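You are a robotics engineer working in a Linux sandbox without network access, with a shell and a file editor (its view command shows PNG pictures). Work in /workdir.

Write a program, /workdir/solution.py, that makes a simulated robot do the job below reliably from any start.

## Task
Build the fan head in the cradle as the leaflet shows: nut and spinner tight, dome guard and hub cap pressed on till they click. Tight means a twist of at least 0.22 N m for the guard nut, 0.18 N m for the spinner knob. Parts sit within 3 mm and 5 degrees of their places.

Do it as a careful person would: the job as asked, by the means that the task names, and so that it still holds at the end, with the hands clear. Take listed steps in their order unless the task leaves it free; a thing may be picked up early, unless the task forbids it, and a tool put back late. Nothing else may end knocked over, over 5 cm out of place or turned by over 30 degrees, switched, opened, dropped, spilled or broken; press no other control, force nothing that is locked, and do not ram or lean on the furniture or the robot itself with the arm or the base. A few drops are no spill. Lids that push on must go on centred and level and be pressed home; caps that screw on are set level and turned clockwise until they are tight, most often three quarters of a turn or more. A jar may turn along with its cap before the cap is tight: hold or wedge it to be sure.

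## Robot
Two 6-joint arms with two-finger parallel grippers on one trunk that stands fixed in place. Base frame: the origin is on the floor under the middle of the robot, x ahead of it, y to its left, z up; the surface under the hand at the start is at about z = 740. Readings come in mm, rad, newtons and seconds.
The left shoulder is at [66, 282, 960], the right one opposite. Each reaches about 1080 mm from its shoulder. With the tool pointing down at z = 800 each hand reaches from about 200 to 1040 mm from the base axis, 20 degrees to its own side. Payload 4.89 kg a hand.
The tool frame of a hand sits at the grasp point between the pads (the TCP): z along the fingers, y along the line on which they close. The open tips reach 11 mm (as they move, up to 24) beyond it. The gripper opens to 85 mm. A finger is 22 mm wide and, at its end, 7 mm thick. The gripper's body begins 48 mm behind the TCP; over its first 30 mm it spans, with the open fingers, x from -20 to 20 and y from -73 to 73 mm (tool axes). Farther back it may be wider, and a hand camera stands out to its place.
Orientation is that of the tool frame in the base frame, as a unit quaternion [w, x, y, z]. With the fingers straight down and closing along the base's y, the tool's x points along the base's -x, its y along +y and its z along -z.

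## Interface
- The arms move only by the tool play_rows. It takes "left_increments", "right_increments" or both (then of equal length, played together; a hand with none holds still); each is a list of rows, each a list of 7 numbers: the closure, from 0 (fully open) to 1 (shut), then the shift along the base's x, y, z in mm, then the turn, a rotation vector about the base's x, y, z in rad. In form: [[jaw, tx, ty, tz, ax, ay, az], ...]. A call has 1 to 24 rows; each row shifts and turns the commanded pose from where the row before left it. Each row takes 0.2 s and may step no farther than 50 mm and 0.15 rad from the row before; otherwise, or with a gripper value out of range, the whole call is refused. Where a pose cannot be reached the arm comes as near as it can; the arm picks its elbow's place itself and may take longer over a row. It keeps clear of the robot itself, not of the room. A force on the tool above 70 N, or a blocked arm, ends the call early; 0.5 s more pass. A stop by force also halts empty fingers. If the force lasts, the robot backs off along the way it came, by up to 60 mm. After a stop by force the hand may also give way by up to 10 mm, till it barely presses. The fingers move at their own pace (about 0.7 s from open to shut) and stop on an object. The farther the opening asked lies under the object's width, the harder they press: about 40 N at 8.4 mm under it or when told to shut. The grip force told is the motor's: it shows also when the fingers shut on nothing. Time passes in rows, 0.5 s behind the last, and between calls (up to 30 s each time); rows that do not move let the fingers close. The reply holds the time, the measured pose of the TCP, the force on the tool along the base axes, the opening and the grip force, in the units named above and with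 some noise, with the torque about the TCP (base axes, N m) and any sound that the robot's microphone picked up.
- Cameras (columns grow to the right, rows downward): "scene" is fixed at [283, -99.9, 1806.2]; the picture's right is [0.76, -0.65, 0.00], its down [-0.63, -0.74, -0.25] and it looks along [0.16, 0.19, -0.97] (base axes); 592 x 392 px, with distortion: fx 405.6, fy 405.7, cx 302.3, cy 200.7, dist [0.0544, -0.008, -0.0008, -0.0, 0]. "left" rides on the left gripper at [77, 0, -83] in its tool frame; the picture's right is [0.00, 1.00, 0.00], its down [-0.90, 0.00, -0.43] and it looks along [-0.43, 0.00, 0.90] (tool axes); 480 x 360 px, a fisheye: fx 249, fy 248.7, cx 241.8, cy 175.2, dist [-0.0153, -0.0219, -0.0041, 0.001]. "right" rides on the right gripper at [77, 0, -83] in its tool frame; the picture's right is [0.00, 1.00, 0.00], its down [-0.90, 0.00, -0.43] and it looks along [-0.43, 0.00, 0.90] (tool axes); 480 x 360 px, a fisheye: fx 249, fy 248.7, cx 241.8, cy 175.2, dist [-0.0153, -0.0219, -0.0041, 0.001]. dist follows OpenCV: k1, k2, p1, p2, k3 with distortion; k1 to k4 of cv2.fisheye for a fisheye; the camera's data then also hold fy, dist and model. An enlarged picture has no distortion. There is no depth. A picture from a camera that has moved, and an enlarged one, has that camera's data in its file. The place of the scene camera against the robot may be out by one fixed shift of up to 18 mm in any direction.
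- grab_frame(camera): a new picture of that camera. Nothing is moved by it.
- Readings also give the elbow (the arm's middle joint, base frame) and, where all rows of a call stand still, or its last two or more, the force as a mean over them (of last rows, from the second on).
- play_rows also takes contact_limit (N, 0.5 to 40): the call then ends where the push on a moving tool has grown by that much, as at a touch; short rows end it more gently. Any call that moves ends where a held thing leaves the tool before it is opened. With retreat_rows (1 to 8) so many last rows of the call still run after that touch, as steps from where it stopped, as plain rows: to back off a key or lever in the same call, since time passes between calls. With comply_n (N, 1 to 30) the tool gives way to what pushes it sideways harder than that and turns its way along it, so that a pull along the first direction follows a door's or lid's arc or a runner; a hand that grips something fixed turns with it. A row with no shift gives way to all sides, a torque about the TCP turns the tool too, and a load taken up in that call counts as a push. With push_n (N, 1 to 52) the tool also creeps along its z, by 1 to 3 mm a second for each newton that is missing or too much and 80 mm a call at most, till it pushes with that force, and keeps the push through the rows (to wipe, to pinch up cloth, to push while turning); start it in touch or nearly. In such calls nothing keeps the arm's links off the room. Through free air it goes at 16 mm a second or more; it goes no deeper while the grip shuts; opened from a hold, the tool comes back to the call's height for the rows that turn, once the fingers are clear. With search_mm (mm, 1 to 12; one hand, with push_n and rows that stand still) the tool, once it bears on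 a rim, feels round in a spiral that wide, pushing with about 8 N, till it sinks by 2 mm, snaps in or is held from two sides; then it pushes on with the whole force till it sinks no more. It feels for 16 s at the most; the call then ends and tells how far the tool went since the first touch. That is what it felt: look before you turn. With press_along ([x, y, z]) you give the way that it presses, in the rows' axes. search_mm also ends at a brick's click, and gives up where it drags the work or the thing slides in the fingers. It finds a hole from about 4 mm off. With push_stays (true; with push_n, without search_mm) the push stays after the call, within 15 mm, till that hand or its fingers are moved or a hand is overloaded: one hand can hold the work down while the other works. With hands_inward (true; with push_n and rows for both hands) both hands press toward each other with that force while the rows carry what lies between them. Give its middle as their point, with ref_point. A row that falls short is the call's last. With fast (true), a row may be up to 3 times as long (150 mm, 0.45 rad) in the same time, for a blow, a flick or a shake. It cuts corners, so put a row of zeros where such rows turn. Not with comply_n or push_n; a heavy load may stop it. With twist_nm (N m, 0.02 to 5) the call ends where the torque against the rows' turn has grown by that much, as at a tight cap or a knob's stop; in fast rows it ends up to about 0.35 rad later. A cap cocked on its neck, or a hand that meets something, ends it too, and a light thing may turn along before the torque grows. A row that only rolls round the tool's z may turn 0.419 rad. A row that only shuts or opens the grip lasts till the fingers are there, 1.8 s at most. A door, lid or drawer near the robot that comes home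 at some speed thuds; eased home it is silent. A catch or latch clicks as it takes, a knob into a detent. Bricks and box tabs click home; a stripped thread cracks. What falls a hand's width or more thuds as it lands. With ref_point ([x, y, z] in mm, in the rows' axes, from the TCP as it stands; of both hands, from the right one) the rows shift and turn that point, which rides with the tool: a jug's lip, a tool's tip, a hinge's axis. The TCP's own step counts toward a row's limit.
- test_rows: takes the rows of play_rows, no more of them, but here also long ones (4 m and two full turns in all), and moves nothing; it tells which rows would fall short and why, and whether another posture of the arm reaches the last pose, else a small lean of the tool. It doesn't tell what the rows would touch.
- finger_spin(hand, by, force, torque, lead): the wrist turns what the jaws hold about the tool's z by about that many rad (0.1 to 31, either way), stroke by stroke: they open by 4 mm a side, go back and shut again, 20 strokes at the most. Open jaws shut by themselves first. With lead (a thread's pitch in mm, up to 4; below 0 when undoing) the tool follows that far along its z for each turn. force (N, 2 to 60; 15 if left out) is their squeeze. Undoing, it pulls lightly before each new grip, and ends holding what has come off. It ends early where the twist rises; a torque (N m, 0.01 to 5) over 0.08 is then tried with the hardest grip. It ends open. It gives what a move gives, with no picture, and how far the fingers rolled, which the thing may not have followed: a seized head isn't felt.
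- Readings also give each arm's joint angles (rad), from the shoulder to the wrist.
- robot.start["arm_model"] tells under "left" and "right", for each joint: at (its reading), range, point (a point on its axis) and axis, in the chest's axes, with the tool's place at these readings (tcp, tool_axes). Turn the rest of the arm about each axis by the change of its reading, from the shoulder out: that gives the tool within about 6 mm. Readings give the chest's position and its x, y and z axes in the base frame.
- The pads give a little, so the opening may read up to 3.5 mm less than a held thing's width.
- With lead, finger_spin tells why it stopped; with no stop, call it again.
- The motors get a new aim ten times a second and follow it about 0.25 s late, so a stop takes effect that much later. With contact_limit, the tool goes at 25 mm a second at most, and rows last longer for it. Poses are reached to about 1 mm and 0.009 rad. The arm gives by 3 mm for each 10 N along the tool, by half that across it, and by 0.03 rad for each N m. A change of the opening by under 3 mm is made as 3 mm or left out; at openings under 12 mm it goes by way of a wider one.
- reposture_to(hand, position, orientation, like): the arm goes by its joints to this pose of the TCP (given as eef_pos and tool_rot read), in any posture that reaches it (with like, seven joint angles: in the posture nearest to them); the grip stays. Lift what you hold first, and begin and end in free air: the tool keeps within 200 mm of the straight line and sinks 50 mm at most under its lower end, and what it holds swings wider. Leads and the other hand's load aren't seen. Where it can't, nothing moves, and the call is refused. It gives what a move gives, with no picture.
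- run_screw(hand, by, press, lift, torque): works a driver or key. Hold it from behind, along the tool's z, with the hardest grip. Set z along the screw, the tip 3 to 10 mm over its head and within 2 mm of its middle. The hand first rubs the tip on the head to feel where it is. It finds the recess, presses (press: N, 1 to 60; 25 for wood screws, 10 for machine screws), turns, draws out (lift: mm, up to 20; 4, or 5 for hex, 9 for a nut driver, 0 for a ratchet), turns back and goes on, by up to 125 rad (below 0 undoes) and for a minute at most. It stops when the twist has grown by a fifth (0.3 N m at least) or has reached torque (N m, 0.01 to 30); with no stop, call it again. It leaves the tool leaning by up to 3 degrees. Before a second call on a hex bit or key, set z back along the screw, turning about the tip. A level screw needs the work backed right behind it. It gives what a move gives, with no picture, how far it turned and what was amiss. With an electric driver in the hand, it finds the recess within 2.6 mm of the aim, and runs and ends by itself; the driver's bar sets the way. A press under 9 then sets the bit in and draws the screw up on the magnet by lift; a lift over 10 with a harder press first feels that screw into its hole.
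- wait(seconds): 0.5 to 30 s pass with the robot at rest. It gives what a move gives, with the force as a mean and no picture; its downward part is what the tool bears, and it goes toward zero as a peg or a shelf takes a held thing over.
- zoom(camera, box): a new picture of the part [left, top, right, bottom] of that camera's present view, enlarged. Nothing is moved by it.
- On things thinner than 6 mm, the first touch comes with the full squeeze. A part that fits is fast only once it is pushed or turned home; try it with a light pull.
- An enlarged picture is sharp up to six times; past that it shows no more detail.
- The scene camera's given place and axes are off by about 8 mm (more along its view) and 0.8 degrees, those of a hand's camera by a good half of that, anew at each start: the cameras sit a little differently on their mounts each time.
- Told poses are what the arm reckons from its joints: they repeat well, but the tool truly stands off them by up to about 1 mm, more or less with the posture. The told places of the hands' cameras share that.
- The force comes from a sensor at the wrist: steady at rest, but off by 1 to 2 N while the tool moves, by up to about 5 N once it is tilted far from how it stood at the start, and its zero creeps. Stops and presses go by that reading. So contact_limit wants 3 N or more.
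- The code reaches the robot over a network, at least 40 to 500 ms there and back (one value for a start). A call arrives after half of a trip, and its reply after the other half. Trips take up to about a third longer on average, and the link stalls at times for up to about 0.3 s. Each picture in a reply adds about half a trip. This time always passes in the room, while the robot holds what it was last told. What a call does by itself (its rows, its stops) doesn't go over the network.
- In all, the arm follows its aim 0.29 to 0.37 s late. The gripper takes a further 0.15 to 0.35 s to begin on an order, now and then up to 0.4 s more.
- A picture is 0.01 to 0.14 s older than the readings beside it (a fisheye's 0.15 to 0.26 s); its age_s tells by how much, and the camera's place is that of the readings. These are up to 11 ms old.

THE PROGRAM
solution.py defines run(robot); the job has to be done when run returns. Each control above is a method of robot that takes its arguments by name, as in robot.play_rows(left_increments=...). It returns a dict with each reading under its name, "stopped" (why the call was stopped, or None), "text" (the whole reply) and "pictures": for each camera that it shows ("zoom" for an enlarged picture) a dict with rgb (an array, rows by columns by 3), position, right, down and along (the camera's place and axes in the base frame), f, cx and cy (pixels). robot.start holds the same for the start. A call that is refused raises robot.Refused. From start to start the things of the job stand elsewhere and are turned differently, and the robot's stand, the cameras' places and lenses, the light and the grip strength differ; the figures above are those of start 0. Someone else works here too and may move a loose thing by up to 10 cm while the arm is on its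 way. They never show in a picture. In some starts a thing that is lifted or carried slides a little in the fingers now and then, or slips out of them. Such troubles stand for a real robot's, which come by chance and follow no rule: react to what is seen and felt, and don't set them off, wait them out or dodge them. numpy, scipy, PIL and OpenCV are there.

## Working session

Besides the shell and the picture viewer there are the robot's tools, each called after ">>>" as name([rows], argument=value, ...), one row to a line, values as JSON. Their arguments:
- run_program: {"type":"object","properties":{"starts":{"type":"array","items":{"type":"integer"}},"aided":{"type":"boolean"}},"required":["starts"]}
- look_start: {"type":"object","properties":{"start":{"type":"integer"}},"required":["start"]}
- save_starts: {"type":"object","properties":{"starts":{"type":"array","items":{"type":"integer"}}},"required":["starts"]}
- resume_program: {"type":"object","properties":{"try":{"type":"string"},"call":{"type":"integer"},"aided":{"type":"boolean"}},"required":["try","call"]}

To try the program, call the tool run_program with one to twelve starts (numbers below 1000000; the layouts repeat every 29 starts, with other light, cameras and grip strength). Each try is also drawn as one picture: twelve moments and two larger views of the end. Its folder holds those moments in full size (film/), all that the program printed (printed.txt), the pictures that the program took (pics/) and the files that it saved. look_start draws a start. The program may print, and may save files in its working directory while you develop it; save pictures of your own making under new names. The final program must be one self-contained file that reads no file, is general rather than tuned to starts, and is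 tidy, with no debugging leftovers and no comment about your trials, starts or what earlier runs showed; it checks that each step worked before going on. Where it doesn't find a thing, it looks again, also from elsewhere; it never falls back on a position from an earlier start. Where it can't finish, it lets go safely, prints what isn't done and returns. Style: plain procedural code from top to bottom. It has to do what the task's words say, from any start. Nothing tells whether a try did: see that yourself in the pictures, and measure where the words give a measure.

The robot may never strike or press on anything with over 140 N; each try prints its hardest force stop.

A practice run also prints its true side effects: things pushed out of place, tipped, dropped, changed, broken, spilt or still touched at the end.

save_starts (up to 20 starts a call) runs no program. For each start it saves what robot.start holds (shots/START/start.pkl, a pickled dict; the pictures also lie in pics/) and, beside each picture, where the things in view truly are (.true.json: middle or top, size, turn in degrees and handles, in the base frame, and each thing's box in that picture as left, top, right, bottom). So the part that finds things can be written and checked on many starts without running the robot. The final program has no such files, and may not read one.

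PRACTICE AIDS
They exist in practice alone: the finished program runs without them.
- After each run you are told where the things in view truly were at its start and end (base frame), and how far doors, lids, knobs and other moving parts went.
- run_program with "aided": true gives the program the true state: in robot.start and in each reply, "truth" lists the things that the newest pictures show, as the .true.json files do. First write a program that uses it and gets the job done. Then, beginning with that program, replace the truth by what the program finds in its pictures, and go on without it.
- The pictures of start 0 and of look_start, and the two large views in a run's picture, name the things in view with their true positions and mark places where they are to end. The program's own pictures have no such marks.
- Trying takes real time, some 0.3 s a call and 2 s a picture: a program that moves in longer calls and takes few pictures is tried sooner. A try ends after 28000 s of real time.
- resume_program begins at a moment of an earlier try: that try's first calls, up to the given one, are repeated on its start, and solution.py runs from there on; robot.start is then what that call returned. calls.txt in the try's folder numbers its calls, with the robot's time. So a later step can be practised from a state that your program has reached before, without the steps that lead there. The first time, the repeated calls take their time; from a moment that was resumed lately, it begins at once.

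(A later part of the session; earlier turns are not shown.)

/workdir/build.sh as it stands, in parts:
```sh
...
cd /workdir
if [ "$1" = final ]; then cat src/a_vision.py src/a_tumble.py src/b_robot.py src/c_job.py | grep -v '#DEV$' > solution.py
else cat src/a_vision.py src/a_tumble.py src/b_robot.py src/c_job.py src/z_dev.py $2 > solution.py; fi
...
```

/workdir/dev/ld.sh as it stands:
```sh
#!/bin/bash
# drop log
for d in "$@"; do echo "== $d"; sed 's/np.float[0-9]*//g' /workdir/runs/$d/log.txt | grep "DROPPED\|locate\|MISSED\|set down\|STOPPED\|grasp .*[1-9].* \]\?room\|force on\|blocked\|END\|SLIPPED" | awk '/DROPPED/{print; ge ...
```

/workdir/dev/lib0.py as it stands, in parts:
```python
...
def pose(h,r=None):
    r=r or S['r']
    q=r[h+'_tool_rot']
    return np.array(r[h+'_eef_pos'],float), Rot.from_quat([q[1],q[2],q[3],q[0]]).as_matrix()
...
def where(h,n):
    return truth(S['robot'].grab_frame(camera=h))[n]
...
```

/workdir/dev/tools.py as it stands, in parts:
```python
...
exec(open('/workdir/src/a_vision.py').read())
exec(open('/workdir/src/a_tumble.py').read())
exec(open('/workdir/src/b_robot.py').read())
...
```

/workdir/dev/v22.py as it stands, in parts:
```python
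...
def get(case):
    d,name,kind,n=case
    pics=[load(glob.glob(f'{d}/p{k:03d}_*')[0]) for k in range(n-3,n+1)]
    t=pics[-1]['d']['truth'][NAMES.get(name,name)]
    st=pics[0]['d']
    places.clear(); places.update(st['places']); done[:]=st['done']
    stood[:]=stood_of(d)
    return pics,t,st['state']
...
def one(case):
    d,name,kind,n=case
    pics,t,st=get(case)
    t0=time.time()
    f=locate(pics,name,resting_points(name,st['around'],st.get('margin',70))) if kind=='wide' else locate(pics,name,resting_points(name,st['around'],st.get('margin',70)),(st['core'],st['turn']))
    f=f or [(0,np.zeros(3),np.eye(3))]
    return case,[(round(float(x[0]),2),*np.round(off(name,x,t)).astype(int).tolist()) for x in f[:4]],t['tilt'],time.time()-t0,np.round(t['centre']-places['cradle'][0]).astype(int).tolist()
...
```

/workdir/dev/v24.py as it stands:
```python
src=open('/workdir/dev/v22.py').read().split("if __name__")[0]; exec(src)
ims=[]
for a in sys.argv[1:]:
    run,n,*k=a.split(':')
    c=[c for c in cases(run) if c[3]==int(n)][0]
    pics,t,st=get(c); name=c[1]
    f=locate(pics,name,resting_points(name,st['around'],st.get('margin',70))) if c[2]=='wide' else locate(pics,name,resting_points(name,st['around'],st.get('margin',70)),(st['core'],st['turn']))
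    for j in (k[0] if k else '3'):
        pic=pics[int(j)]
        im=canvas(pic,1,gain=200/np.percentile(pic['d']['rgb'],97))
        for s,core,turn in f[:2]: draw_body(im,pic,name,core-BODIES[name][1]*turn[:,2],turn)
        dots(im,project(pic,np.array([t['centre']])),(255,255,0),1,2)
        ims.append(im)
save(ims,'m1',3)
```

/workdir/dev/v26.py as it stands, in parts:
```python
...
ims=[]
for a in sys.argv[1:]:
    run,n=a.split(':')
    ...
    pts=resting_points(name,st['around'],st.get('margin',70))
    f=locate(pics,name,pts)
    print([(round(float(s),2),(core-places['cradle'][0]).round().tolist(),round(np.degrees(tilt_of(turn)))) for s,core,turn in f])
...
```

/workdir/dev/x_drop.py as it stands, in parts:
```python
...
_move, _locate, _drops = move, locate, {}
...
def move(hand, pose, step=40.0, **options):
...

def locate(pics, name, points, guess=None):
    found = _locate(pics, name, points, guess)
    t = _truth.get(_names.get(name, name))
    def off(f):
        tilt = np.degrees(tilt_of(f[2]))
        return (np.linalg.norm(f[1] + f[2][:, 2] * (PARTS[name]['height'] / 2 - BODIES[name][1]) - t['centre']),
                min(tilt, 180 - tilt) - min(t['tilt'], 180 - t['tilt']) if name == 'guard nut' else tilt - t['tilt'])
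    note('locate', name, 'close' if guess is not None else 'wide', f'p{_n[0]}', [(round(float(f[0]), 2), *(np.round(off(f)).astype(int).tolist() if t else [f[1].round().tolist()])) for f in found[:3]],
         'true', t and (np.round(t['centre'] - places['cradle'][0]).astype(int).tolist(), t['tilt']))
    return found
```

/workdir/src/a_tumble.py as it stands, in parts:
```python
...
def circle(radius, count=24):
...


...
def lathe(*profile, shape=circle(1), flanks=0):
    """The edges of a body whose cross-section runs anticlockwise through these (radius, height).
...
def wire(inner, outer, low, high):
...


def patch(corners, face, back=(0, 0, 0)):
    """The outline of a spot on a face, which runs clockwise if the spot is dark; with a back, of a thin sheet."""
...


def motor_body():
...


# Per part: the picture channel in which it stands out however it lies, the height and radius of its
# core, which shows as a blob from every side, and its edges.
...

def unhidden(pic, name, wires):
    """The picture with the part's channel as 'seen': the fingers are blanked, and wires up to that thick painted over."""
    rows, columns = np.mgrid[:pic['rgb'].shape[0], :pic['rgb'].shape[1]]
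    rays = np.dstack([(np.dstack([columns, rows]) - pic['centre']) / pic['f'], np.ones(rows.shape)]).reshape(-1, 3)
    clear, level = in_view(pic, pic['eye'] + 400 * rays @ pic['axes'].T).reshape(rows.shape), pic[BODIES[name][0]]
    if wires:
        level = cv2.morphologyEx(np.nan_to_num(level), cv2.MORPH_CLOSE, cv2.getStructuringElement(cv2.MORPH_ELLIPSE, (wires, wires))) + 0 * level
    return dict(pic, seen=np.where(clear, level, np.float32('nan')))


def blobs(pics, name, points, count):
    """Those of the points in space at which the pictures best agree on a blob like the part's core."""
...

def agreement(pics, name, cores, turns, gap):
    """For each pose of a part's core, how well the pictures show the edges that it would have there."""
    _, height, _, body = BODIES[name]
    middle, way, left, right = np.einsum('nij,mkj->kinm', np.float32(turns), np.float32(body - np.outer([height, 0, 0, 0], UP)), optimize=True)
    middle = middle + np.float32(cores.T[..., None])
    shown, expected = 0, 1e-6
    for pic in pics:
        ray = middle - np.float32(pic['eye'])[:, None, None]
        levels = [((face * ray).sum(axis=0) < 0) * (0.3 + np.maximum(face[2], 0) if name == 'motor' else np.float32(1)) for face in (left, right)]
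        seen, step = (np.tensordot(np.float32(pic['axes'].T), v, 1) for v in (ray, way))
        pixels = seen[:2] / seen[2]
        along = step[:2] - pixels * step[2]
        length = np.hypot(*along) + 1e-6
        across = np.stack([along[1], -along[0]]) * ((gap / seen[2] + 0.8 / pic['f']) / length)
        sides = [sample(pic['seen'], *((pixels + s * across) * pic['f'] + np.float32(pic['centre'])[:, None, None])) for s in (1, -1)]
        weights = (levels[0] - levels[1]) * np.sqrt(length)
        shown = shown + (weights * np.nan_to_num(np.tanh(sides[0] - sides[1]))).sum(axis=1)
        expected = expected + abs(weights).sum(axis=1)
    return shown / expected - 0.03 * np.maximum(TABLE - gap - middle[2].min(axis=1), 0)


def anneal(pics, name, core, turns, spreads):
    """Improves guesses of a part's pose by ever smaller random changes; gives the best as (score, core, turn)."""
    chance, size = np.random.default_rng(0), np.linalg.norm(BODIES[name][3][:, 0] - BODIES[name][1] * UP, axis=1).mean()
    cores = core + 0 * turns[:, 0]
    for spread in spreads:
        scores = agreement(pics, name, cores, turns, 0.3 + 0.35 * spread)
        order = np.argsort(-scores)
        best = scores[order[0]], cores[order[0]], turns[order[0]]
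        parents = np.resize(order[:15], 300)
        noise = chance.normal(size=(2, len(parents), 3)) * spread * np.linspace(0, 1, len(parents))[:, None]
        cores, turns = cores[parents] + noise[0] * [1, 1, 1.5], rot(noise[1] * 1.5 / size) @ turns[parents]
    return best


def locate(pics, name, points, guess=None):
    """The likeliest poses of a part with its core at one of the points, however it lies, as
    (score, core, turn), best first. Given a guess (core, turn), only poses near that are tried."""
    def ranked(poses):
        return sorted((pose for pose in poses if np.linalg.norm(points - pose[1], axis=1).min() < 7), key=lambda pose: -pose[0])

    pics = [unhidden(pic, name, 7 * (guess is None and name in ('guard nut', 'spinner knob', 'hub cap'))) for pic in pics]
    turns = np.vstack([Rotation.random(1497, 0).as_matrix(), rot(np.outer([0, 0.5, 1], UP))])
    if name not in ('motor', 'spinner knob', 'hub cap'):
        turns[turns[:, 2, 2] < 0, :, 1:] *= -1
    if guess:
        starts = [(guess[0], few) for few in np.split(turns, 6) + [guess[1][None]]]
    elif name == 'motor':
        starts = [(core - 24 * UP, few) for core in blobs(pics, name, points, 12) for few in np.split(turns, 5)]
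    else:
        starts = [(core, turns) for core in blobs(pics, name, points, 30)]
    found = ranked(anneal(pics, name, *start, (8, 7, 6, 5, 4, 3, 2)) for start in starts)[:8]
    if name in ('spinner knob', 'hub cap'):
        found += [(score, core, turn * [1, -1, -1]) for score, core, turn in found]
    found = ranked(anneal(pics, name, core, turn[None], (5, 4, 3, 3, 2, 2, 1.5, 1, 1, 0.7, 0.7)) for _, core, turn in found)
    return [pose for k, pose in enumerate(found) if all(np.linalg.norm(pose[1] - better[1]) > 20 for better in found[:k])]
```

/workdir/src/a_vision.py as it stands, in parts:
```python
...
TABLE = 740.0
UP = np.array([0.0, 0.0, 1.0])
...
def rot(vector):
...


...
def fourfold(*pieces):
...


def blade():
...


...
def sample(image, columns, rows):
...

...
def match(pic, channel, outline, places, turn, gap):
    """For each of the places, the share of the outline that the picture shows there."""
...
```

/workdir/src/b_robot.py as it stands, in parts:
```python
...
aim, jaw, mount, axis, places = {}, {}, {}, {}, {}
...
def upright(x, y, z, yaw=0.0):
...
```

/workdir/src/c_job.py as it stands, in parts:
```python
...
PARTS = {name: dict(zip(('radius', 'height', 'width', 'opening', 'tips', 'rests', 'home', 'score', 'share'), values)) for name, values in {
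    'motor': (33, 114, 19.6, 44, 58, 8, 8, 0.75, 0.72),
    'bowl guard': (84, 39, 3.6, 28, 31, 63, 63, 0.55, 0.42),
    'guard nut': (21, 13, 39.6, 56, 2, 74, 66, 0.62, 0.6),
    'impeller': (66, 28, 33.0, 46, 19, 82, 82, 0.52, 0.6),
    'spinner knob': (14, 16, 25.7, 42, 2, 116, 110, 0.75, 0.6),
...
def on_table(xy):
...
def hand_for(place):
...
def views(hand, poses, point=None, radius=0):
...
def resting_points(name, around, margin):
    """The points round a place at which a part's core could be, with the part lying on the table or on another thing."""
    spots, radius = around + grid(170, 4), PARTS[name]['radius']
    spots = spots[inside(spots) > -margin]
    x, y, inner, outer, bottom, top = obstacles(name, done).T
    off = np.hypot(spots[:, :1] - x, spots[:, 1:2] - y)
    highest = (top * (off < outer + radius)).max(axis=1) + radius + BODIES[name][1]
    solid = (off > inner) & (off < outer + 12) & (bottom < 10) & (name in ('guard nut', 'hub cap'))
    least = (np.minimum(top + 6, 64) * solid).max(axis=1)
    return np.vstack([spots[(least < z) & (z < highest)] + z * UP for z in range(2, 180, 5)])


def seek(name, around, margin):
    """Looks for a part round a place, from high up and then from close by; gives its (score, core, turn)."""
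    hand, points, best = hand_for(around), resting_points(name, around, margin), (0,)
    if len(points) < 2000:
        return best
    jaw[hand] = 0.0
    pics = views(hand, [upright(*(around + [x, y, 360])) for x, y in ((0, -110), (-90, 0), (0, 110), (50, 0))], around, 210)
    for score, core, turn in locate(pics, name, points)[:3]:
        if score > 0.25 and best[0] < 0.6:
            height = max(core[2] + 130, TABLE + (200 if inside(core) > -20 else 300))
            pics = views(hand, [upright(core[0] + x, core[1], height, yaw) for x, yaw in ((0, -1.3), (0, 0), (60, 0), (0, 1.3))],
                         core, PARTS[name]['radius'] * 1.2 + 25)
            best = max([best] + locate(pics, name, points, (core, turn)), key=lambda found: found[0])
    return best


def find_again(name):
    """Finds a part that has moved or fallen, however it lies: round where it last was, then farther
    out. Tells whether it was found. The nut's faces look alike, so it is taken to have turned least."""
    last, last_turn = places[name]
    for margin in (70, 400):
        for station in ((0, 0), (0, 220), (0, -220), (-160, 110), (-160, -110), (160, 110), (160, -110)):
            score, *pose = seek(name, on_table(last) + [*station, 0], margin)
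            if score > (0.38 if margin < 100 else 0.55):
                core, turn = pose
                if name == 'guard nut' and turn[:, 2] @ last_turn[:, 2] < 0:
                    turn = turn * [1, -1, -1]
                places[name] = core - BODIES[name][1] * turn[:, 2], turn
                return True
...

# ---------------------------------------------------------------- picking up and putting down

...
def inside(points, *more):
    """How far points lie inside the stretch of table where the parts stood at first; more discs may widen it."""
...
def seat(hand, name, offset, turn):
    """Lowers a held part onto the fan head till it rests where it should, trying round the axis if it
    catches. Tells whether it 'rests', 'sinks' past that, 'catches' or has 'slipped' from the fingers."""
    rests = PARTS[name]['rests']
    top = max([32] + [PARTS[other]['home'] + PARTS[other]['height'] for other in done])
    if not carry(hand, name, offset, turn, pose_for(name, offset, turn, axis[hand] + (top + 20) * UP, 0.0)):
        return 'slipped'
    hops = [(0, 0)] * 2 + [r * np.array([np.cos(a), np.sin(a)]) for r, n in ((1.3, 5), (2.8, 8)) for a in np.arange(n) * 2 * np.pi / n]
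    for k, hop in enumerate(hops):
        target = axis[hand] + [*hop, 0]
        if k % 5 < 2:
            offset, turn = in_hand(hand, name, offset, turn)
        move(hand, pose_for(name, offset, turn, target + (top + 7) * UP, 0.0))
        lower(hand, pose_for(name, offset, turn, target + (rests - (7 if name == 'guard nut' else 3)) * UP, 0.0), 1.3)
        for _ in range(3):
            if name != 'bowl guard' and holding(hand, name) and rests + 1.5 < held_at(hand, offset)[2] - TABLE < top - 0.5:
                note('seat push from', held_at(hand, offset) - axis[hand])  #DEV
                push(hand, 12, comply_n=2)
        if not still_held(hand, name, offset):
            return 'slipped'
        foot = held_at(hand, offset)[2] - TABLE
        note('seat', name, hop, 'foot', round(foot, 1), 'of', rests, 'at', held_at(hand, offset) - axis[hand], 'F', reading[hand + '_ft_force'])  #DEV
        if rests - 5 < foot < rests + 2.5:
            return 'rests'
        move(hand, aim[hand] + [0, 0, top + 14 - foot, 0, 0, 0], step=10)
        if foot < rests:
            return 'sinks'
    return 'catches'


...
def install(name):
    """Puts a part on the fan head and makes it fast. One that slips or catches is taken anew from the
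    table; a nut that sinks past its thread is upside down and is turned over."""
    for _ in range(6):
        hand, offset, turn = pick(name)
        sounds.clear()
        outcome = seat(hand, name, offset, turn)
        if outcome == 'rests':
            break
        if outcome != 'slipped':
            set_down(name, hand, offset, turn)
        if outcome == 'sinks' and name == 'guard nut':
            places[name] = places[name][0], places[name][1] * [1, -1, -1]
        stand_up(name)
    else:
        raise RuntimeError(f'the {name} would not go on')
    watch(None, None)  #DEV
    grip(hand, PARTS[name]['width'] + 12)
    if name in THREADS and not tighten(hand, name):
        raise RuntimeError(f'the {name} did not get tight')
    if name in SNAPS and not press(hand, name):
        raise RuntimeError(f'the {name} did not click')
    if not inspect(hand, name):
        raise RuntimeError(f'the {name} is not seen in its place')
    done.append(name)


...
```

View /workdir/dev/m1.png

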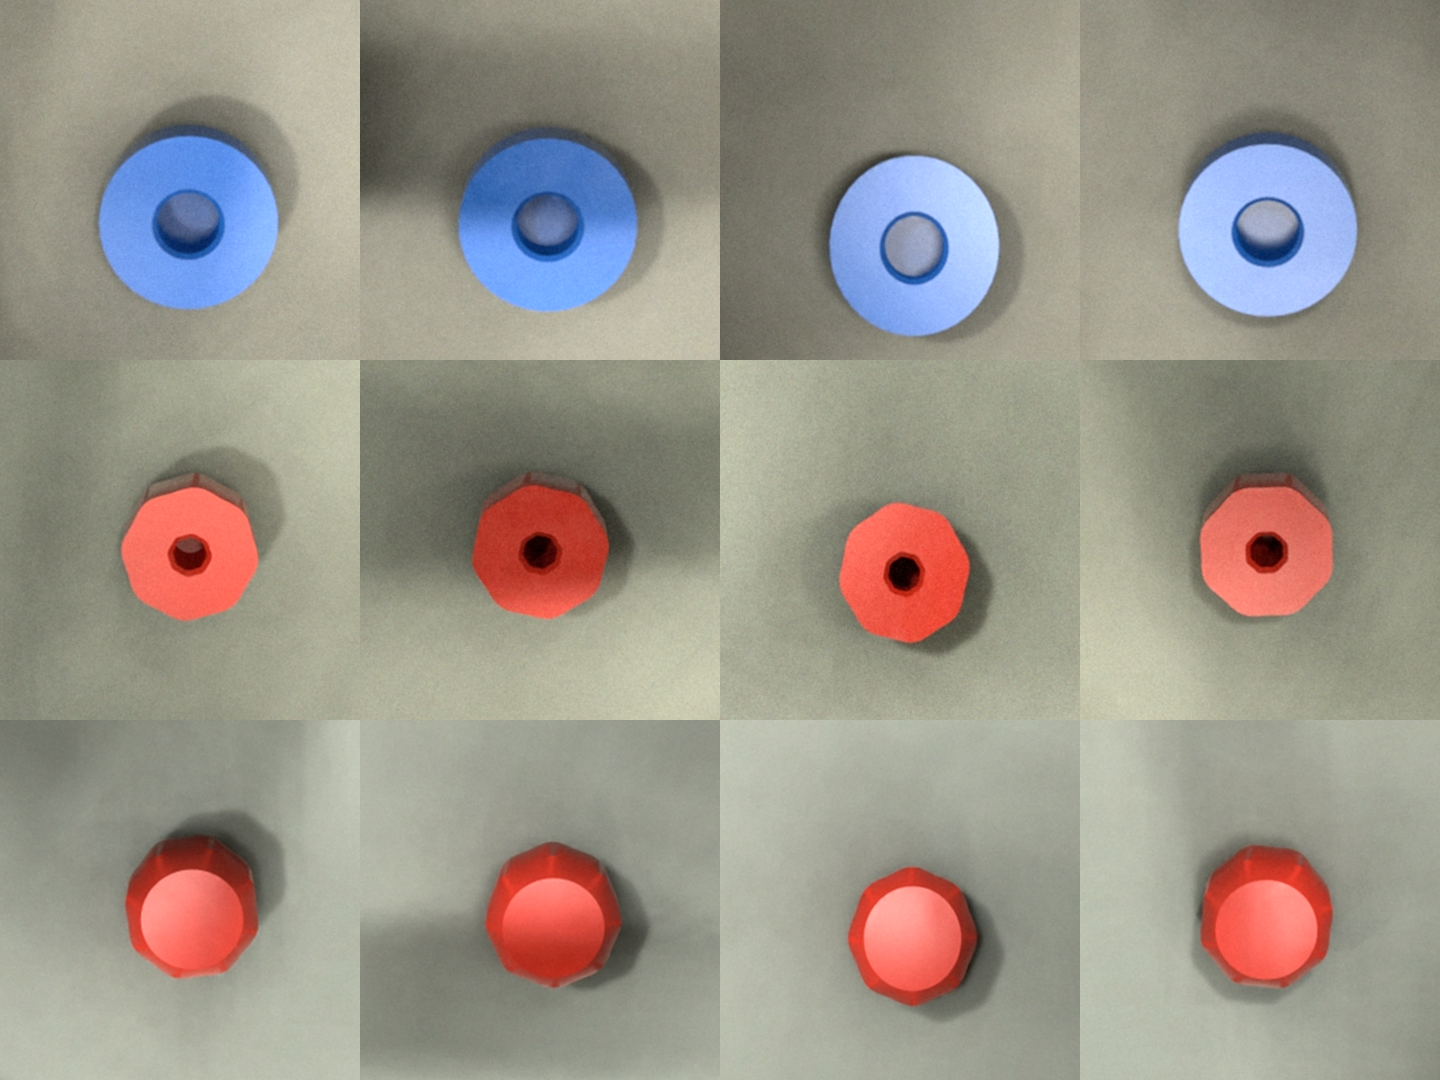

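```bash
cd /workdir; python3 - <<'E'
p='src/a_tumble.py'; s=open(p).read()
def swap(start, end, new):
    global s
    i=s.index(start); j=s.index(end,i) if end else len(s)
    s=s[:i]+new+s[j:]
swap("# Per part: the picture channel in which it stands out however","def unhidden(",'''# Per part: the picture channel in which it stands out however it lies; the height and radius of its
# core, which shows as a blob from every side; its edges; and the least score of a match.
BODIES = {
    'motor': ('light', 28, 25, motor_body(), 0.5),
    'bowl guard': ('light', 1.5, 22, np.vstack([wire(10.2, 27, 0, 2.5), wire(56.5, 59.3, 0.5, 3.2),
                                                lathe((83.6, 29), (80, 38.3), (76.7, 38.3), (76.7, 29))]), 0.4),
    'guard nut': ('slate', 6.2, 17, lathe((20.1, 0), (20.1, 6), (20.1, 12.4), (10.3, 12.4), (10.3, 0), flanks=2), 0.38),
    'impeller': ('blue', 12, 40, fourfold(patch(blade()[:, :2].mean(axis=1), (0, -0.27, 0.96), (0, 0.27, -0.96))[:-1]), 0.5),
    'spinner knob': ('ruddy', 8, 12, lathe((13, 0), (13, 6), (13, 12), (10.2, 16), (0, 16), (0, 0), flanks=3), 0.5),
    'dome guard': ('light', 50, 18, np.vstack([wire(0, 21.8, 46, 51), wire(48.3, 51.2, 36.3, 39.1), wire(80.1, 83.8, 0, 11.1)]), 0.45),
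    'hub cap': ('blue', 6, 15, lathe((18, 0), (18, 5), (18, 10.3), (16.5, 12), (0, 12), (0, 0), flanks=2), 0.55),
}
SOCKETS = {'spinner knob': patch(circle(3.9, 12), -UP), 'hub cap': patch(circle(7.2, 12), -UP)}


''')
swap("def agreement(","def anneal(",'''def evidence(pics, channel, edges, cores, turns, gap, shaded=False):
    """For each pose, how much of these edges the pictures show and how much they would show at best.
    The faces are taken to be equally light or, if shaded, the lighter the more they look up."""
    middle, way, left, right = np.einsum('nij,mkj->kinm', np.float32(turns), np.float32(edges), optimize=True)
    middle = middle + np.float32(cores.T[..., None])
    shown, expected = 0, 1e-6
    for pic in pics:
        ray = middle - np.float32(pic['eye'])[:, None, None]
        levels = [((face * ray).sum(axis=0) < 0) * (0.3 + np.maximum(face[2], 0) if shaded else np.float32(1)) for face in (left, right)]
        seen, step = (np.tensordot(np.float32(pic['axes'].T), v, 1) for v in (ray, way))
        pixels = seen[:2] / seen[2]
        along = step[:2] - pixels * step[2]
        length = np.hypot(*along) + 1e-6
        across = np.stack([along[1], -along[0]]) * ((gap / seen[2] + 0.8 / pic['f']) / length)
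        sides = [sample(pic[channel], *((pixels + s * across) * pic['f'] + np.float32(pic['centre'])[:, None, None])) for s in (1, -1)]
        weights = (levels[0] - levels[1]) * np.sqrt(length)
        shown = shown + (weights * np.nan_to_num(np.tanh(sides[0] - sides[1]))).sum(axis=1)
        expected = expected + abs(weights).sum(axis=1)
    return shown, expected


def agreement(pics, name, cores, turns, gap):
    """For each pose of a part's core, how well the pictures show the edges that it would have there."""
    lift = np.outer([BODIES[name][1], 0, 0, 0], UP)
    edges = BODIES[name][3] - lift
    shown, expected = evidence(pics, 'seen', edges, cores, turns, gap, name == 'motor')
    if name in SOCKETS:
        dark, due = evidence(pics, 'shade', SOCKETS[name] - lift, cores, turns, gap)
        shown = shown + dark - 0.5 * due
    return shown / expected - 0.03 * np.maximum(TABLE - gap - cores[:, 2] - (turns[:, 2] @ edges[:, 0].T).min(axis=1), 0)


''')
s=s.replace('''    return dict(pic, seen=np.where(clear, level, np.float32('nan')))''','''    return dict(pic, seen=np.where(clear, level, np.float32('nan')), shade=np.where(pic[BODIES[name][0]] > 1, pic['light'] / 2, np.float32('nan')))''')
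s=s.replace('''    """The picture with the part's channel as 'seen': the fingers are blanked, and wires up to that thick painted over."""''','''    """The picture with the part's channel as 'seen', where the fingers are blanked and wires up to
    that thick painted over, and with the lightness of what has the part's colour as 'shade'."""''')
s=s.replace("if name in ('spinner knob', 'hub cap'):\n        found +=","if name in SOCKETS:\n        found +=")
open(p,'w').write(s)
E
export OMP_NUM_THREADS=1; python3 dev/v22.py '035_start0,035_start2,035_start5,034_*' close 'spinner|cap' 2>&1 | cut -c1-220;  python3 dev/v22.py '035_start0,035_start2,035_start5,034_*' wide 'spinner|cap' 2>&1 | cut -c1-220; python3 dev/v26.py 035_start4:39
```

```text
034_start6 spinner knob close 194 [(0.56, 4, -117)] [14, 56, 79] 149
035_start2 hub cap close 202 [(0.8, 4, 24)] [-15, -29, 145] 22
035_start5 spinner knob close 164 [(1.07, 3, -10)] [-112, -130, 8] 180
035_start5 spinner knob close 188 [(1.07, 3, -10)] [-110, -128, 8] 180
035_start5 spinner knob close 196 [(1.07, 3, -10)] [-112, -130, 8] 180
035_start5 spinner knob close 204 [(1.07, 3, -11)] [-111, -128, 8] 180
spinner knob 10/15 score min/med (np.float64(0.88), np.float64(0.965)) false max 0.0 err mean [1.3 3. ] s 2.5
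hub cap 7/8 score min/med (np.float64(0.97), np.float64(1.1)) false max 0.0 err mean [1.   2.43] s 2.1
spinner knob 15/15 score min/med (np.float64(0.59), np.float64(0.96)) false max 0.04 err mean [ 2.6 17.8] s 6.2
hub cap 8/8 score min/med (np.float64(0.78), np.float64(1.06)) false max 0.57 err mean [1.25 5.  ] s 5.2
[(0.52, [-125.0, -48.0, 24.0], 75), (0.51, [-184.0, -81.0, 23.0], 74), (0.46, [-147.0, -34.0, 22.0], 83)]
 blobs [12, 16, 12, 28, 26, 19, 151, 151, 186, 145, 185, 195, 151, 187, 28, 148, 158, 24, 199, 185] true 0.8713619709014893
```

View /workdir/dev/m1.png

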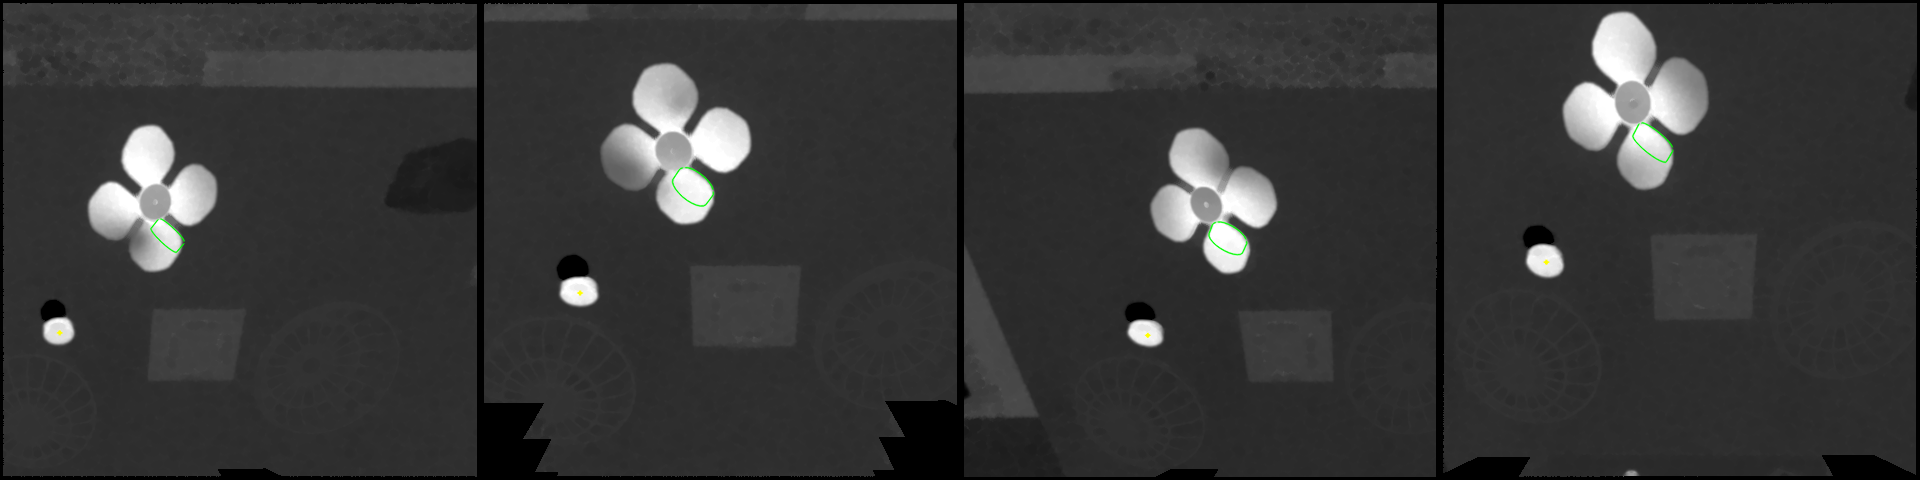

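```bash
cd /workdir; python3 - <<'E'
p='src/a_tumble.py'; s=open(p).read()
old=s[s.index("def locate("):]
new='''def locate(pics, name, points, likely, guess=None):
    """The poses of a part with its core at one of the points, however it lies, as (score, core, turn),
    best first. Where the pictures leave open which way its axis points, the likely way counts.
    Given a guess (core, turn), only poses near that are tried."""
    def ranked(poses):
        return sorted((pose for pose in poses if np.linalg.norm(points - pose[1], axis=1).min() < 7),
                      key=lambda pose: -pose[0] - 0.04 * (name in SOCKETS) * (pose[2][:, 2] @ likely))

    pics = [unhidden(pic, name, 7 * (guess is None and name in ('guard nut', *SOCKETS))) for pic in pics]
    turns = np.vstack([Rotation.random(1497, 0).as_matrix(), rot(np.outer([0, 0.5, 1], UP))])
    if name not in ('motor', *SOCKETS):
        turns[turns[:, :, 2] @ (likely if name == 'guard nut' else UP) < 0, :, 1:] *= -1
    if guess:
        starts = [(guess[0], few) for few in np.split(turns, 6) + [guess[1][None]]]
    elif name == 'motor':
        starts = [(core - 24 * UP, few) for core in blobs(pics, name, points, 12) for few in np.split(turns, 5)]
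    else:
        starts = [(core, turns) for core in blobs(pics, name, points, 30)]
    found = ranked(anneal(pics, name, *start, (8, 7, 6, 5, 4, 3, 2)) for start in starts)[:8]
    if name in SOCKETS:
        found += [(score, core, turn * [1, -1, -1]) for score, core, turn in found]
    found = ranked(anneal(pics, name, core, turn[None], (5, 4, 3, 3, 2, 2, 1.5, 1, 1, 0.7, 0.7)) for _, core, turn in found)
    return [pose for k, pose in enumerate(found) if all(np.linalg.norm(pose[1] - better[1]) > 20 for better in found[:k])]
'''
s=s.replace(old,new); open(p,'w').write(s)

p='src/c_job.py'; s=open(p).read()
def swap(start, end, new):
    global s
    i=s.index(start); j=s.index(end,i) if end else len(s)
    s=s[:i]+new+s[j:]
s=s.replace("(off < outer + 12) & (bottom < 10) & (name in ('guard nut', 'hub cap'))","(off < outer + 12) & (bottom < 10) & (outer > 30) & (name == 'guard nut')")
swap("def seek(","# ---------------------------------------------------------------- picking",'''def seek(name, around, margin):
    """Looks for a part round a place, from high up and then from close by; notes how it lies if it is found."""
    hand, points, likely = hand_for(around), resting_points(name, around, margin), places[name][1][:, 2]
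    least, found = BODIES[name][4] + 0.15 * (margin > 100), []
    if len(points) < 2000:
        return False
    jaw[hand] = 0.0
    pics = views(hand, [upright(*(around + [x, y, 360])) for x, y in ((0, -110), (-90, 0), (0, 110), (50, 0))], around, 210)
    for score, core, turn in locate(pics, name, points, likely)[:3]:
        if score > least - 0.13 and not any(pose[0] > least + 0.15 for pose in found):
            height = max(core[2] + 130, TABLE + (200 if inside(core) > -20 else 300))
            pics = views(hand, [upright(core[0] + x, core[1], height, yaw) for x, yaw in ((0, -1.3), (0, 0), (60, 0), (0, 1.3))],
                         core, PARTS[name]['radius'] * 1.2 + 25)
            found += [pose for pose in locate(pics, name, points, likely, (core, turn)) if pose[0] > least]
    if found:
        _, core, turn = max(found, key=lambda pose: pose[0])
        places[name] = core - BODIES[name][1] * turn[:, 2], turn
    return bool(found)


def find_again(name):
    """Finds a part that has moved or fallen, however it lies: round where it last was, then farther out."""
    last = on_table(places[name][0])
    stations = (0, 0), (0, 220), (0, -220), (-160, 110), (-160, -110), (160, 110), (160, -110)
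    return any(seek(name, last + [*station, 0], margin) for margin in (70, 400) for station in stations)


''')
s=s.replace("(rests - (7 if name == 'guard nut' else 3))","(rests - (6 if name == 'guard nut' else 3))")
swap("        if rests - 5 < foot","    return 'catches'",'''        sunk = name == 'guard nut' and foot < rests - 2.5
        if foot < rests + 2.5 and not sunk:
            return 'rests'
        move(hand, aim[hand] + [0, 0, top + 14 - foot, 0, 0, 0], step=10)
        if sunk and k % 5 == 1:
            return 'sinks'
''')
s=s.replace("if outcome == 'sinks' and name == 'guard nut':","if outcome == 'sinks':")
open(p,'w').write(s)

p='dev/x_drop.py'; s=open(p).read()
s=s.replace("def locate(pics, name, points, guess=None):\n    found = _locate(pics, name, points, guess)","def locate(pics, name, points, likely, guess=None):\n    found = _locate(pics, name, points, likely, guess)")
open(p,'w').write(s)
import re
for p in ('dev/v22.py','dev/v24.py'):
    s=open(p).read().replace("st.get('margin',70))","st.get('margin',70)),places.get(name,(0,np.eye(3)))[1][:,2]"); open(p,'w').write(s)
p='dev/v26.py'; s=open(p).read().replace("locate(pics,name,pts)","locate(pics,name,pts,UP)"); open(p,'w').write(s)
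E
export OMP_NUM_THREADS=1; python3 dev/v22.py '035_start4' wide 'cap' 2>&1 | cut -c1-220; python3 dev/v22.py '035_*' close 'nut' 2>&1 | cut -c1-220; ./build.sh dev dev/x_drop.py
```

```text
hub cap 10/10 score min/med (np.float64(0.95), np.float64(0.965)) false max 0.0 err mean [ 3.3 20.4] s 5.7
035_start1 guard nut close 107 [(0.28, 135, -17)] [-15, 169, 20] 90
035_start1 guard nut close 139 [(0.31, 136, 0)] [-172, -11, 20] 90
guard nut 14/16 score min/med (np.float64(0.48), np.float64(0.69)) false max 0.31 err mean [1.86 4.07] s 1.6
1340 solution.py
```

>>> run_program(starts=[0,1,4,5,7,8], aided=true)

```text
start 0: the program ran to its end; ended at 1878 s after 835 calls; force stops 0; side effects: none; picture: runs/036_start0/film.png
truly, at the start (base frame, mm): fan motor middle [297.0, 148.0, 797.0], turned 149.0 degrees; bowl guard middle [477.0, 260.0, 759.0], turned -166.0 degrees; fan impeller middle [311.0, -207.0, 754.0], turned -37.0 degrees; guard nut middle [308.0, 288.0, 746.0], turned -143.0 degrees; spinner knob middle [509.0, 89.0, 748.0], turned 122.0 degrees; dome guard middle [551.0, -219.0, 769.0], turned -57.0 degrees; hub cap middle [365.0, 62.0, 746.0], turned 141.0 degrees; leaflet middle [808.0, 19.0, 873.0], turned -91.0 degrees; blue plug middle [485.0, 471.0, 747.0], turned -90.0 degrees; green plug middle [430.0, 471.0, 747.0], turned -90.0 degrees; red plug middle [375.0, 459.0, 747.0], turned -90.0 degrees
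truly, at the end (base frame, mm): fan motor middle [490.0, -30.0, 805.0], turned 91.0 degrees; bowl guard middle [490.0, -30.0, 822.0], turned -160.0 degrees; fan impeller middle [491.0, -30.0, 836.0], turned -48.0 degrees; guard nut middle [490.0, -30.0, 812.0], turned -108.0 degrees; spinner knob middle [490.0, -30.0, 858.0], turned 176.0 degrees; dome guard middle [490.0, -30.0, 862.0], turned -78.0 degrees; hub cap middle [490.0, -30.0, 890.0], turned 48.0 degrees; leaflet middle [808.0, 19.0, 873.0], turned -91.0 degrees

start 1: the program ran to its end; ended at 1765 s after 880 calls; force stops 0; side effects: none; picture: runs/036_start1/film.png
truly, at the start (base frame, mm): fan motor middle [627.0, -21.0, 797.0], turned -133.0 degrees; bowl guard middle [475.0, 206.0, 759.0], turned -89.0 degrees; fan impeller middle [367.0, -209.0, 754.0], turned 134.0 degrees; guard nut middle [439.0, -73.0, 746.0], turned 105.0 degrees; spinner knob middle [425.0, 83.0, 748.0], turned 99.0 degrees; dome guard middle [610.0, -271.0, 769.0], turned -93.0 degrees; hub cap middle [520.0, -105.0, 746.0], turned 70.0 degrees; leaflet middle [858.0, -57.0, 873.0], turned -85.0 degrees
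truly, at the end (base frame, mm): fan motor middle [540.0, -30.0, 805.0], turned -90.0 degrees; bowl guard middle [540.0, -30.0, 822.0], turned -90.0 degrees; fan impeller middle [480.0, 131.0, 754.0], turned 121.0 degrees; guard nut middle [540.0, -30.0, 812.0], turned 42.0 degrees; spinner knob middle [481.0, 131.0, 776.0], turned 84.0 degrees; dome guard middle [610.0, -271.0, 769.0], turned -93.0 degrees; hub cap middle [490.0, -201.0, 746.0], turned -9.0 degrees; yellow plug middle [370.0, 459.0, 747.0], turned -90.0 degrees; red plug middle [425.0, 459.0, 747.0], turned -90.0 degrees
Stopped: not found: spinner knob. Not done: impeller, spinner knob, dome guard, hub cap

start 4: the program ran to its end; ended at 1828 s after 820 calls; force stops 0; side effects: none; picture: runs/036_start4/film.png
truly, at the start (base frame, mm): fan motor middle [269.0, 282.0, 797.0], turned -101.0 degrees; bowl guard middle [467.0, 223.0, 759.0], turned -17.0 degrees; fan impeller middle [287.0, 6.0, 754.0], turned -81.0 degrees; guard nut middle [356.0, 397.0, 746.0], turned 43.0 degrees; spinner knob middle [547.0, 76.0, 748.0], turned 139.0 degrees; dome guard middle [531.0, -133.0, 769.0], turned -90.0 degrees; hub cap middle [411.0, -3.0, 746.0], turned -18.0 degrees; leaflet middle [770.0, 77.0, 873.0], turned -91.0 degrees; blue plug middle [435.0, 571.0, 747.0], turned -90.0 degrees; green plug middle [380.0, 571.0, 747.0], turned -90.0 degrees; red plug middle [325.0, 559.0, 747.0], turned -90.0 degrees; yellow plug middle [270.0, 559.0, 747.0], turned -90.0 degrees
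truly, at the end (base frame, mm): fan motor middle [440.0, 70.0, 805.0], turned -88.0 degrees; bowl guard middle [440.0, 70.0, 822.0], turned -179.0 degrees; fan impeller middle [440.0, 70.0, 836.0], turned -77.0 degrees; guard nut middle [440.0, 70.0, 812.0], turned 43.0 degrees; spinner knob middle [440.0, 70.0, 858.0], turned -126.0 degrees; dome guard middle [538.0, -139.0, 769.0], turned 148.0 degrees; hub cap middle [350.0, -80.0, 746.0], turned -128.0 degrees; red plug middle [325.0, 559.0, 747.0], turned -90.0 degrees; yellow plug middle [270.0, 559.0, 747.0], turned -90.0 degrees
Stopped: not found: dome guard. Not done: dome guard, hub cap

start 5: the program ran to its end; ended at 407 s after 199 calls; force stops 1, the hardest at 70 N; side effects: none; picture: runs/036_start5/film.png
truly, at the start (base frame, mm): fan motor middle [333.0, 160.0, 797.0], turned 147.0 degrees; bowl guard middle [374.0, 429.0, 759.0], turned -155.0 degrees; fan impeller middle [291.0, 38.0, 754.0], turned -88.0 degrees; guard nut middle [438.0, 265.0, 746.0], turned 55.0 degrees; spinner knob middle [548.0, 197.0, 748.0], turned -157.0 degrees; dome guard middle [462.0, -75.0, 769.0], turned -91.0 degrees; hub cap middle [283.0, -126.0, 746.0], turned 141.0 degrees; leaflet middle [710.0, 265.0, 873.0], turned -91.0 degrees; blue plug middle [435.0, 671.0, 747.0], turned -90.0 degrees; green plug middle [380.0, 671.0, 747.0], turned -90.0 degrees; red plug middle [325.0, 659.0, 747.0], turned -90.0 degrees
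truly, at the end (base frame, mm): fan motor middle [463.0, 170.0, 798.0], turned 180.0 degrees; bowl guard middle [374.0, 429.0, 759.0], turned -155.0 degrees; fan impeller middle [291.0, 38.0, 754.0], turned -88.0 degrees; guard nut middle [321.0, 301.0, 746.0], turned 35.0 degrees; spinner knob middle [482.0, 341.0, 748.0], turned -178.0 degrees; dome guard middle [462.0, -75.0, 769.0], turned -91.0 degrees; hub cap middle [283.0, -126.0, 746.0], turned 141.0 degrees; leaflet middle [710.0, 265.0, 873.0], turned -91.0 degrees
Stopped: there is no room for the hand at the motor. Not done: motor, bowl guard, guard nut, impeller, spinner knob, dome guard, hub cap

start 7: the program ran to its end; ended at 1897 s after 886 calls; force stops 0; side effects: none; picture: runs/036_start7/film.png
truly, at the start (base frame, mm): fan motor middle [330.0, 198.0, 797.0], turned 23.0 degrees; bowl guard middle [367.0, 347.0, 759.0], turned 104.0 degrees; fan impeller middle [288.0, -83.0, 754.0], turned 132.0 degrees; guard nut middle [276.0, 111.0, 746.0], turned -89.0 degrees; spinner knob middle [511.0, 91.0, 748.0], turned -47.0 degrees; dome guard middle [482.0, -191.0, 769.0], turned -89.0 degrees; hub cap middle [307.0, -241.0, 746.0], turned 88.0 degrees; leaflet middle [715.0, -47.0, 873.0], turned -92.0 degrees; blue plug middle [435.0, 521.0, 747.0], turned -90.0 degrees; green plug middle [380.0, 521.0, 747.0], turned -90.0 degrees; red plug middle [325.0, 509.0, 747.0], turned -90.0 degrees
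truly, at the end (base frame, mm): fan motor middle [440.0, 20.0, 805.0], turned 2.0 degrees; bowl guard middle [441.0, 20.0, 822.0], turned 68.0 degrees; fan impeller middle [440.0, 21.0, 836.0], turned 136.0 degrees; guard nut middle [440.0, 20.0, 812.0], turned -88.0 degrees; spinner knob middle [440.0, 20.0, 858.0], turned 27.0 degrees; dome guard middle [441.0, 20.0, 862.0], turned -122.0 degrees; hub cap middle [440.0, 20.0, 892.0], turned -105.0 degrees; green plug middle [380.0, 521.0, 747.0], turned -90.0 degrees; blue plug middle [435.0, 521.0, 747.0], turned -90.0 degrees; red plug middle [325.0, 509.0, 747.0], turned -90.0 degrees; yellow plug middle [270.0, 509.0, 747.0], turned -90.0 degrees; leaflet middle [715.0, -47.0, 873.0], turned -92.0 degrees

start 8: the program ran to its end; ended at 1918 s after 850 calls; force stops 0; side effects: none; picture: runs/036_start8/film.png
truly, at the start (base frame, mm): fan motor middle [570.0, 140.0, 797.0], turned -99.0 degrees; bowl guard middle [548.0, 366.0, 759.0], turned -159.0 degrees; fan impeller middle [352.0, -70.0, 754.0], turned -70.0 degrees; guard nut middle [406.0, 59.0, 746.0], turned -77.0 degrees; spinner knob middle [452.0, 142.0, 748.0], turned 9.0 degrees; dome guard middle [542.0, -113.0, 769.0], turned -86.0 degrees; hub cap middle [320.0, -208.0, 746.0], turned -174.0 degrees; leaflet middle [772.0, 9.0, 873.0], turned -96.0 degrees
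truly, at the end (base frame, mm): fan motor middle [490.0, 70.0, 805.0], turned -88.0 degrees; bowl guard middle [490.0, 69.0, 822.0], turned -150.0 degrees; fan impeller middle [490.0, 70.0, 836.0], turned -117.0 degrees; guard nut middle [490.0, 70.0, 812.0], turned -6.0 degrees; spinner knob middle [490.0, 70.0, 858.0], turned 156.0 degrees; dome guard middle [549.0, -150.0, 769.0], turned 119.0 degrees; hub cap middle [320.0, -208.0, 746.0], turned -174.0 degrees; yellow plug middle [320.0, 559.0, 747.0], turned -90.0 degrees; red plug middle [375.0, 559.0, 747.0], turned -90.0 degrees
Stopped: not found: dome guard. Not done: dome guard, hub cap
```

```bash
cd /workdir; dev/ld.sh 036_start1 | sed -n '/DROPPED spinner/,$p' | head -14; dev/ld.sh 036_start4 | sed -n '/DROPPED dome/,$p' | head -12; dev/ld.sh 036_start8 | sed -n '/DROPPED dome/,$p' | head -12; dev/ld.sh 036_start5; grep -n "press\|inspect hub" runs/036_start7/log.txt | cut -c1-200; sed 's/np.float[0-9]*//g; s/  */ /g' runs/036_start5/log.txt | tail -25 | cut -c1-220
```

```text
[1111] DROPPED spinner row 4 of 5
[1129] spinner wide p126 [(0.3,2,62),(0.23,51,33)] true ([0,-1,124],0)
[1151] spinner wide p130 [(0.02,78,23),(0.01,236,17),(0.01,412,17)] true ([0,-1,124],0)
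[1170] spinner wide p134 [(0.02,93,22),(0.02,135,21),(0.04,360,61)] true ([0,-1,124],0)
[1190] spinner wide p138 [(0.15,24,45),(0.15,5,64)] true ([0,-1,124],0)
[1209] spinner wide p142 [(0.15,9,54)] true ([0,-1,124],0)
[1230] spinner wide p146 [(0.21,4,21)] true ([0,-1,124],0)
[1251] spinner wide p150 [(0.24,4,23),(0.15,51,34)] true ([0,-1,124],0)
[1267] spinner wide p154 [(0.29,3,58),(0.21,32,42)] true ([0,-1,124],0)
[1288] spinner wide p158 [(0.02,71,50),(0.01,136,22),(0.01,203,10)] true ([0,-1,124],0)
[1307] spinner wide p162 [(0.03,82,31),(0.03,76,13),(0.02,78,26)] true ([0,-1,124],0)
[1328] spinner wide p166 [(0.17,10,62)] true ([0,-1,124],0)
[1347] spinner wide p170 [(0.15,7,57),(0.02,106,4)] true ([0,-1,124],0)
[1368] spinner wide p174 [(0.23,4,30),(0.16,53,16)] true ([0,-1,124],0)
[1434] DROPPED dome row 3 of 6
[1452] dome wide p154 [(0.19,281,-73),(0.18,122,-102),(0.17,138,-102)] true ([98,-215,29],159)
[1470] dome wide p158 [(0.2,328,-72),(0.18,304,-79),(0.16,271,-90)] true ([98,-215,29],159)
[1492] dome wide p162 [(0.22,22,-155),(0.21,52,-125),(0.2,37,-153)] true ([98,-214,29],159)
[1515] dome wide p166 [(0.26,267,-99),(0.24,323,-85),(0.23,245,-71)] true ([98,-214,29],159)
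[1538] dome wide p170 [(0.26,282,-64),(0.25,214,-103),(0.22,291,-72)] true ([97,-214,29],159)
[1562] dome wide p174 [(0.2,241,-79),(0.18,226,-71),(0.18,206,-78)] true ([97,-213,29],159)
[1586] dome wide p178 [(0.45,52,-137),(0.28,13,-151),(0.18,206,-68)] true ([97,-213,29],159)
[1607] dome close p182 [(0.4,50,-138)] true ([97,-212,29],159)
[1628] dome wide p186 [(0.18,86,-105),(0.15,200,-102),(0.14,170,-117)] true ([97,-212,29],159)
[1646] dome wide p190 [(0.16,271,-76),(0.15,317,-71),(0.15,336,-80)] true ([97,-212,29],159)
[1668] dome wide p194 [(0.23,90,-103),(0.22,53,-125),(0.21,38,-149)] true ([97,-211,29],159)
[1514] DROPPED dome row 3 of 5
[1533] dome wide p157 [(0.2,105,-72),(0.19,260,-56),(0.19,237,-75)] true ([61,-226,29],159)
[1552] dome wide p161 [(0.19,311,-63),(0.17,336,-87),(0.16,360,-100)] true ([61,-226,29],159)
[1574] dome wide p165 [(0.29,13,-150)] true ([61,-226,29],159)
[1598] dome wide p169 [(0.19,278,-78),(0.19,312,-77),(0.19,306,-55)] true ([61,-225,29],159)
[1620] dome wide p173 [(0.22,234,-90),(0.2,224,-84),(0.2,200,-136)] true ([61,-225,29],159)
[1645] dome wide p177 [(0.2,273,-87),(0.19,226,-70),(0.17,287,-87)] true ([61,-225,29],159)
[1670] dome wide p181 [(0.38,50,-138),(0.27,11,-151),(0.19,222,-115)] true ([61,-224,29],159)
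[1691] dome close p185 [(0.42,51,-137)] true ([60,-224,29],159)
[1712] dome wide p189 [(0.22,105,-72),(0.21,251,-77),(0.2,272,-70)] true ([60,-224,29],159)
[1730] dome wide p193 [(0.19,308,-67),(0.17,332,-87),(0.16,302,-75)] true ([60,-223,29],159)
[1753] dome wide p197 [(0.27,14,-150),(0.27,37,-144),(0.22,41,-140)] true ([60,-223,29],159)
== 036_start5
[ 137] set down nut lean -0.01 at [320 301 764 -0.01 -0. -1.4 ]
[ 181] MISSED spinner False [ 0.6 -0.15 28.22 0. 0. 0. ] 41.6
[ 203] spinner wide p29 [(0.94,3,3),(0.01,176,20),(0.03,166,77)] true ([57,86,8],0)
[ 225] spinner close p33 [(0.96,2,1)] true ([57,86,8],0)
[ 257] set down spinner lean 0.0 at [480 340 766 0. 0. 0. ]
[ 306] DROPPED motor row 4 of 5
[ 320] motor wide p42 [(0.7,37,-48)] true ([24,-1,59],59)
[ 341] motor close p46 [(0.64,38,-48)] true ([24,-1,59],59)
[ 341] grasp motor [422 172 825 -0.08 -0.17 0.06] room 39.12
[ 365] ! play_rows ['stops so far: 1,the hardest at 70 N','stopped in row 1 (left hand): the force on the tool passed its limit at
[ 366] MISSED motor True [-1.6 1.24 6.06 0.01 -0.01 0.01] 44.1
[ 382] motor wide p50 [(0.71,62,109)] true ([23,-1,58],60)
[ 403] motor close p54 [(0.66,63,110)] true ([23,-1,58],60)
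[ 403] STOPPED there is no room for the hand at the motor
[ 407] END [] 30.23
244:[1618.2] press 20 None [440.3   22.   909.1   -0.     0.    -0.01] [-3.4, -3.2, 20.4]
246:[1620.4] press 32 snap [439.8   22.1  908.2   -0.     0.    -0.01] [-6.4, -5.7, 32.9]
290:[1889.2] press 20 None [439.4  21.4 921.8   0.   -0.   -0. ] [-3.8, -4.9, 19.1]
291:[1894.6] inspect hub cap [ 0.26 -0.07  0.55] [-0.17 -0.04] 0.9
[ 306.7] DROPPED motor row 4 of 5
[ 306.7] SLIPPED motor [438.45 171.18 792. ]
[ 320.9] locate motor wide p42 [(0.7, 37, -48)] true ([24, -1, 59], 59)
[ 341.2] locate motor close p46 [(0.64, 38, -48)] true ([24, -1, 59], 59)
[ 341.2] grasp motor [422.3 172.96 825.84 -0.08 -0.17 0.06] room 39.12
[ 365.0] ! play_rows ['stops so far: 1, the hardest at 70 N', 'stopped in row 1 (left hand): the force on the tool passed its limit at 70 N (the readings are from after the stop); the commanded pose is now the measured o
[ 366.8] ! play_rows ['stops so far: 1, the hardest at 70 N']
[ 366.8] MISSED motor True [-1.6 1.24 6.06 0.01 -0.01 0.01] 44.1
[ 368.6] ! play_rows ['stops so far: 1, the hardest at 70 N']
[ 371.1] ! play_rows ['stops so far: 1, the hardest at 70 N']
[ 373.3] ! play_rows ['stops so far: 1, the hardest at 70 N']
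[ 374.9] ! play_rows ['stops so far: 1, the hardest at 70 N']
[ 377.5] ! play_rows ['stops so far: 1, the hardest at 70 N']
[ 380.1] ! play_rows ['stops so far: 1, the hardest at 70 N']
[ 382.7] ! play_rows ['stops so far: 1, the hardest at 70 N']
[ 382.7] locate motor wide p50 [(0.71, 62, 109)] true ([23, -1, 58], 60)
[ 391.4] ! play_rows ['stops so far: 1, the hardest at 70 N']
[ 393.4] ! play_rows ['stops so far: 1, the hardest at 70 N']
[ 397.4] ! play_rows ['stops so far: 1, the hardest at 70 N']
[ 399.5] ! play_rows ['stops so far: 1, the hardest at 70 N']
[ 403.5] ! play_rows ['stops so far: 1, the hardest at 70 N']
[ 403.5] locate motor close p54 [(0.66, 63, 110)] true ([23, -1, 58], 60)
[ 403.5] STOPPED there is no room for the hand at the motor
[ 407.2] ! play_rows ['stops so far: 1, the hardest at 70 N']
[ 407.2] END [] 30.23
```

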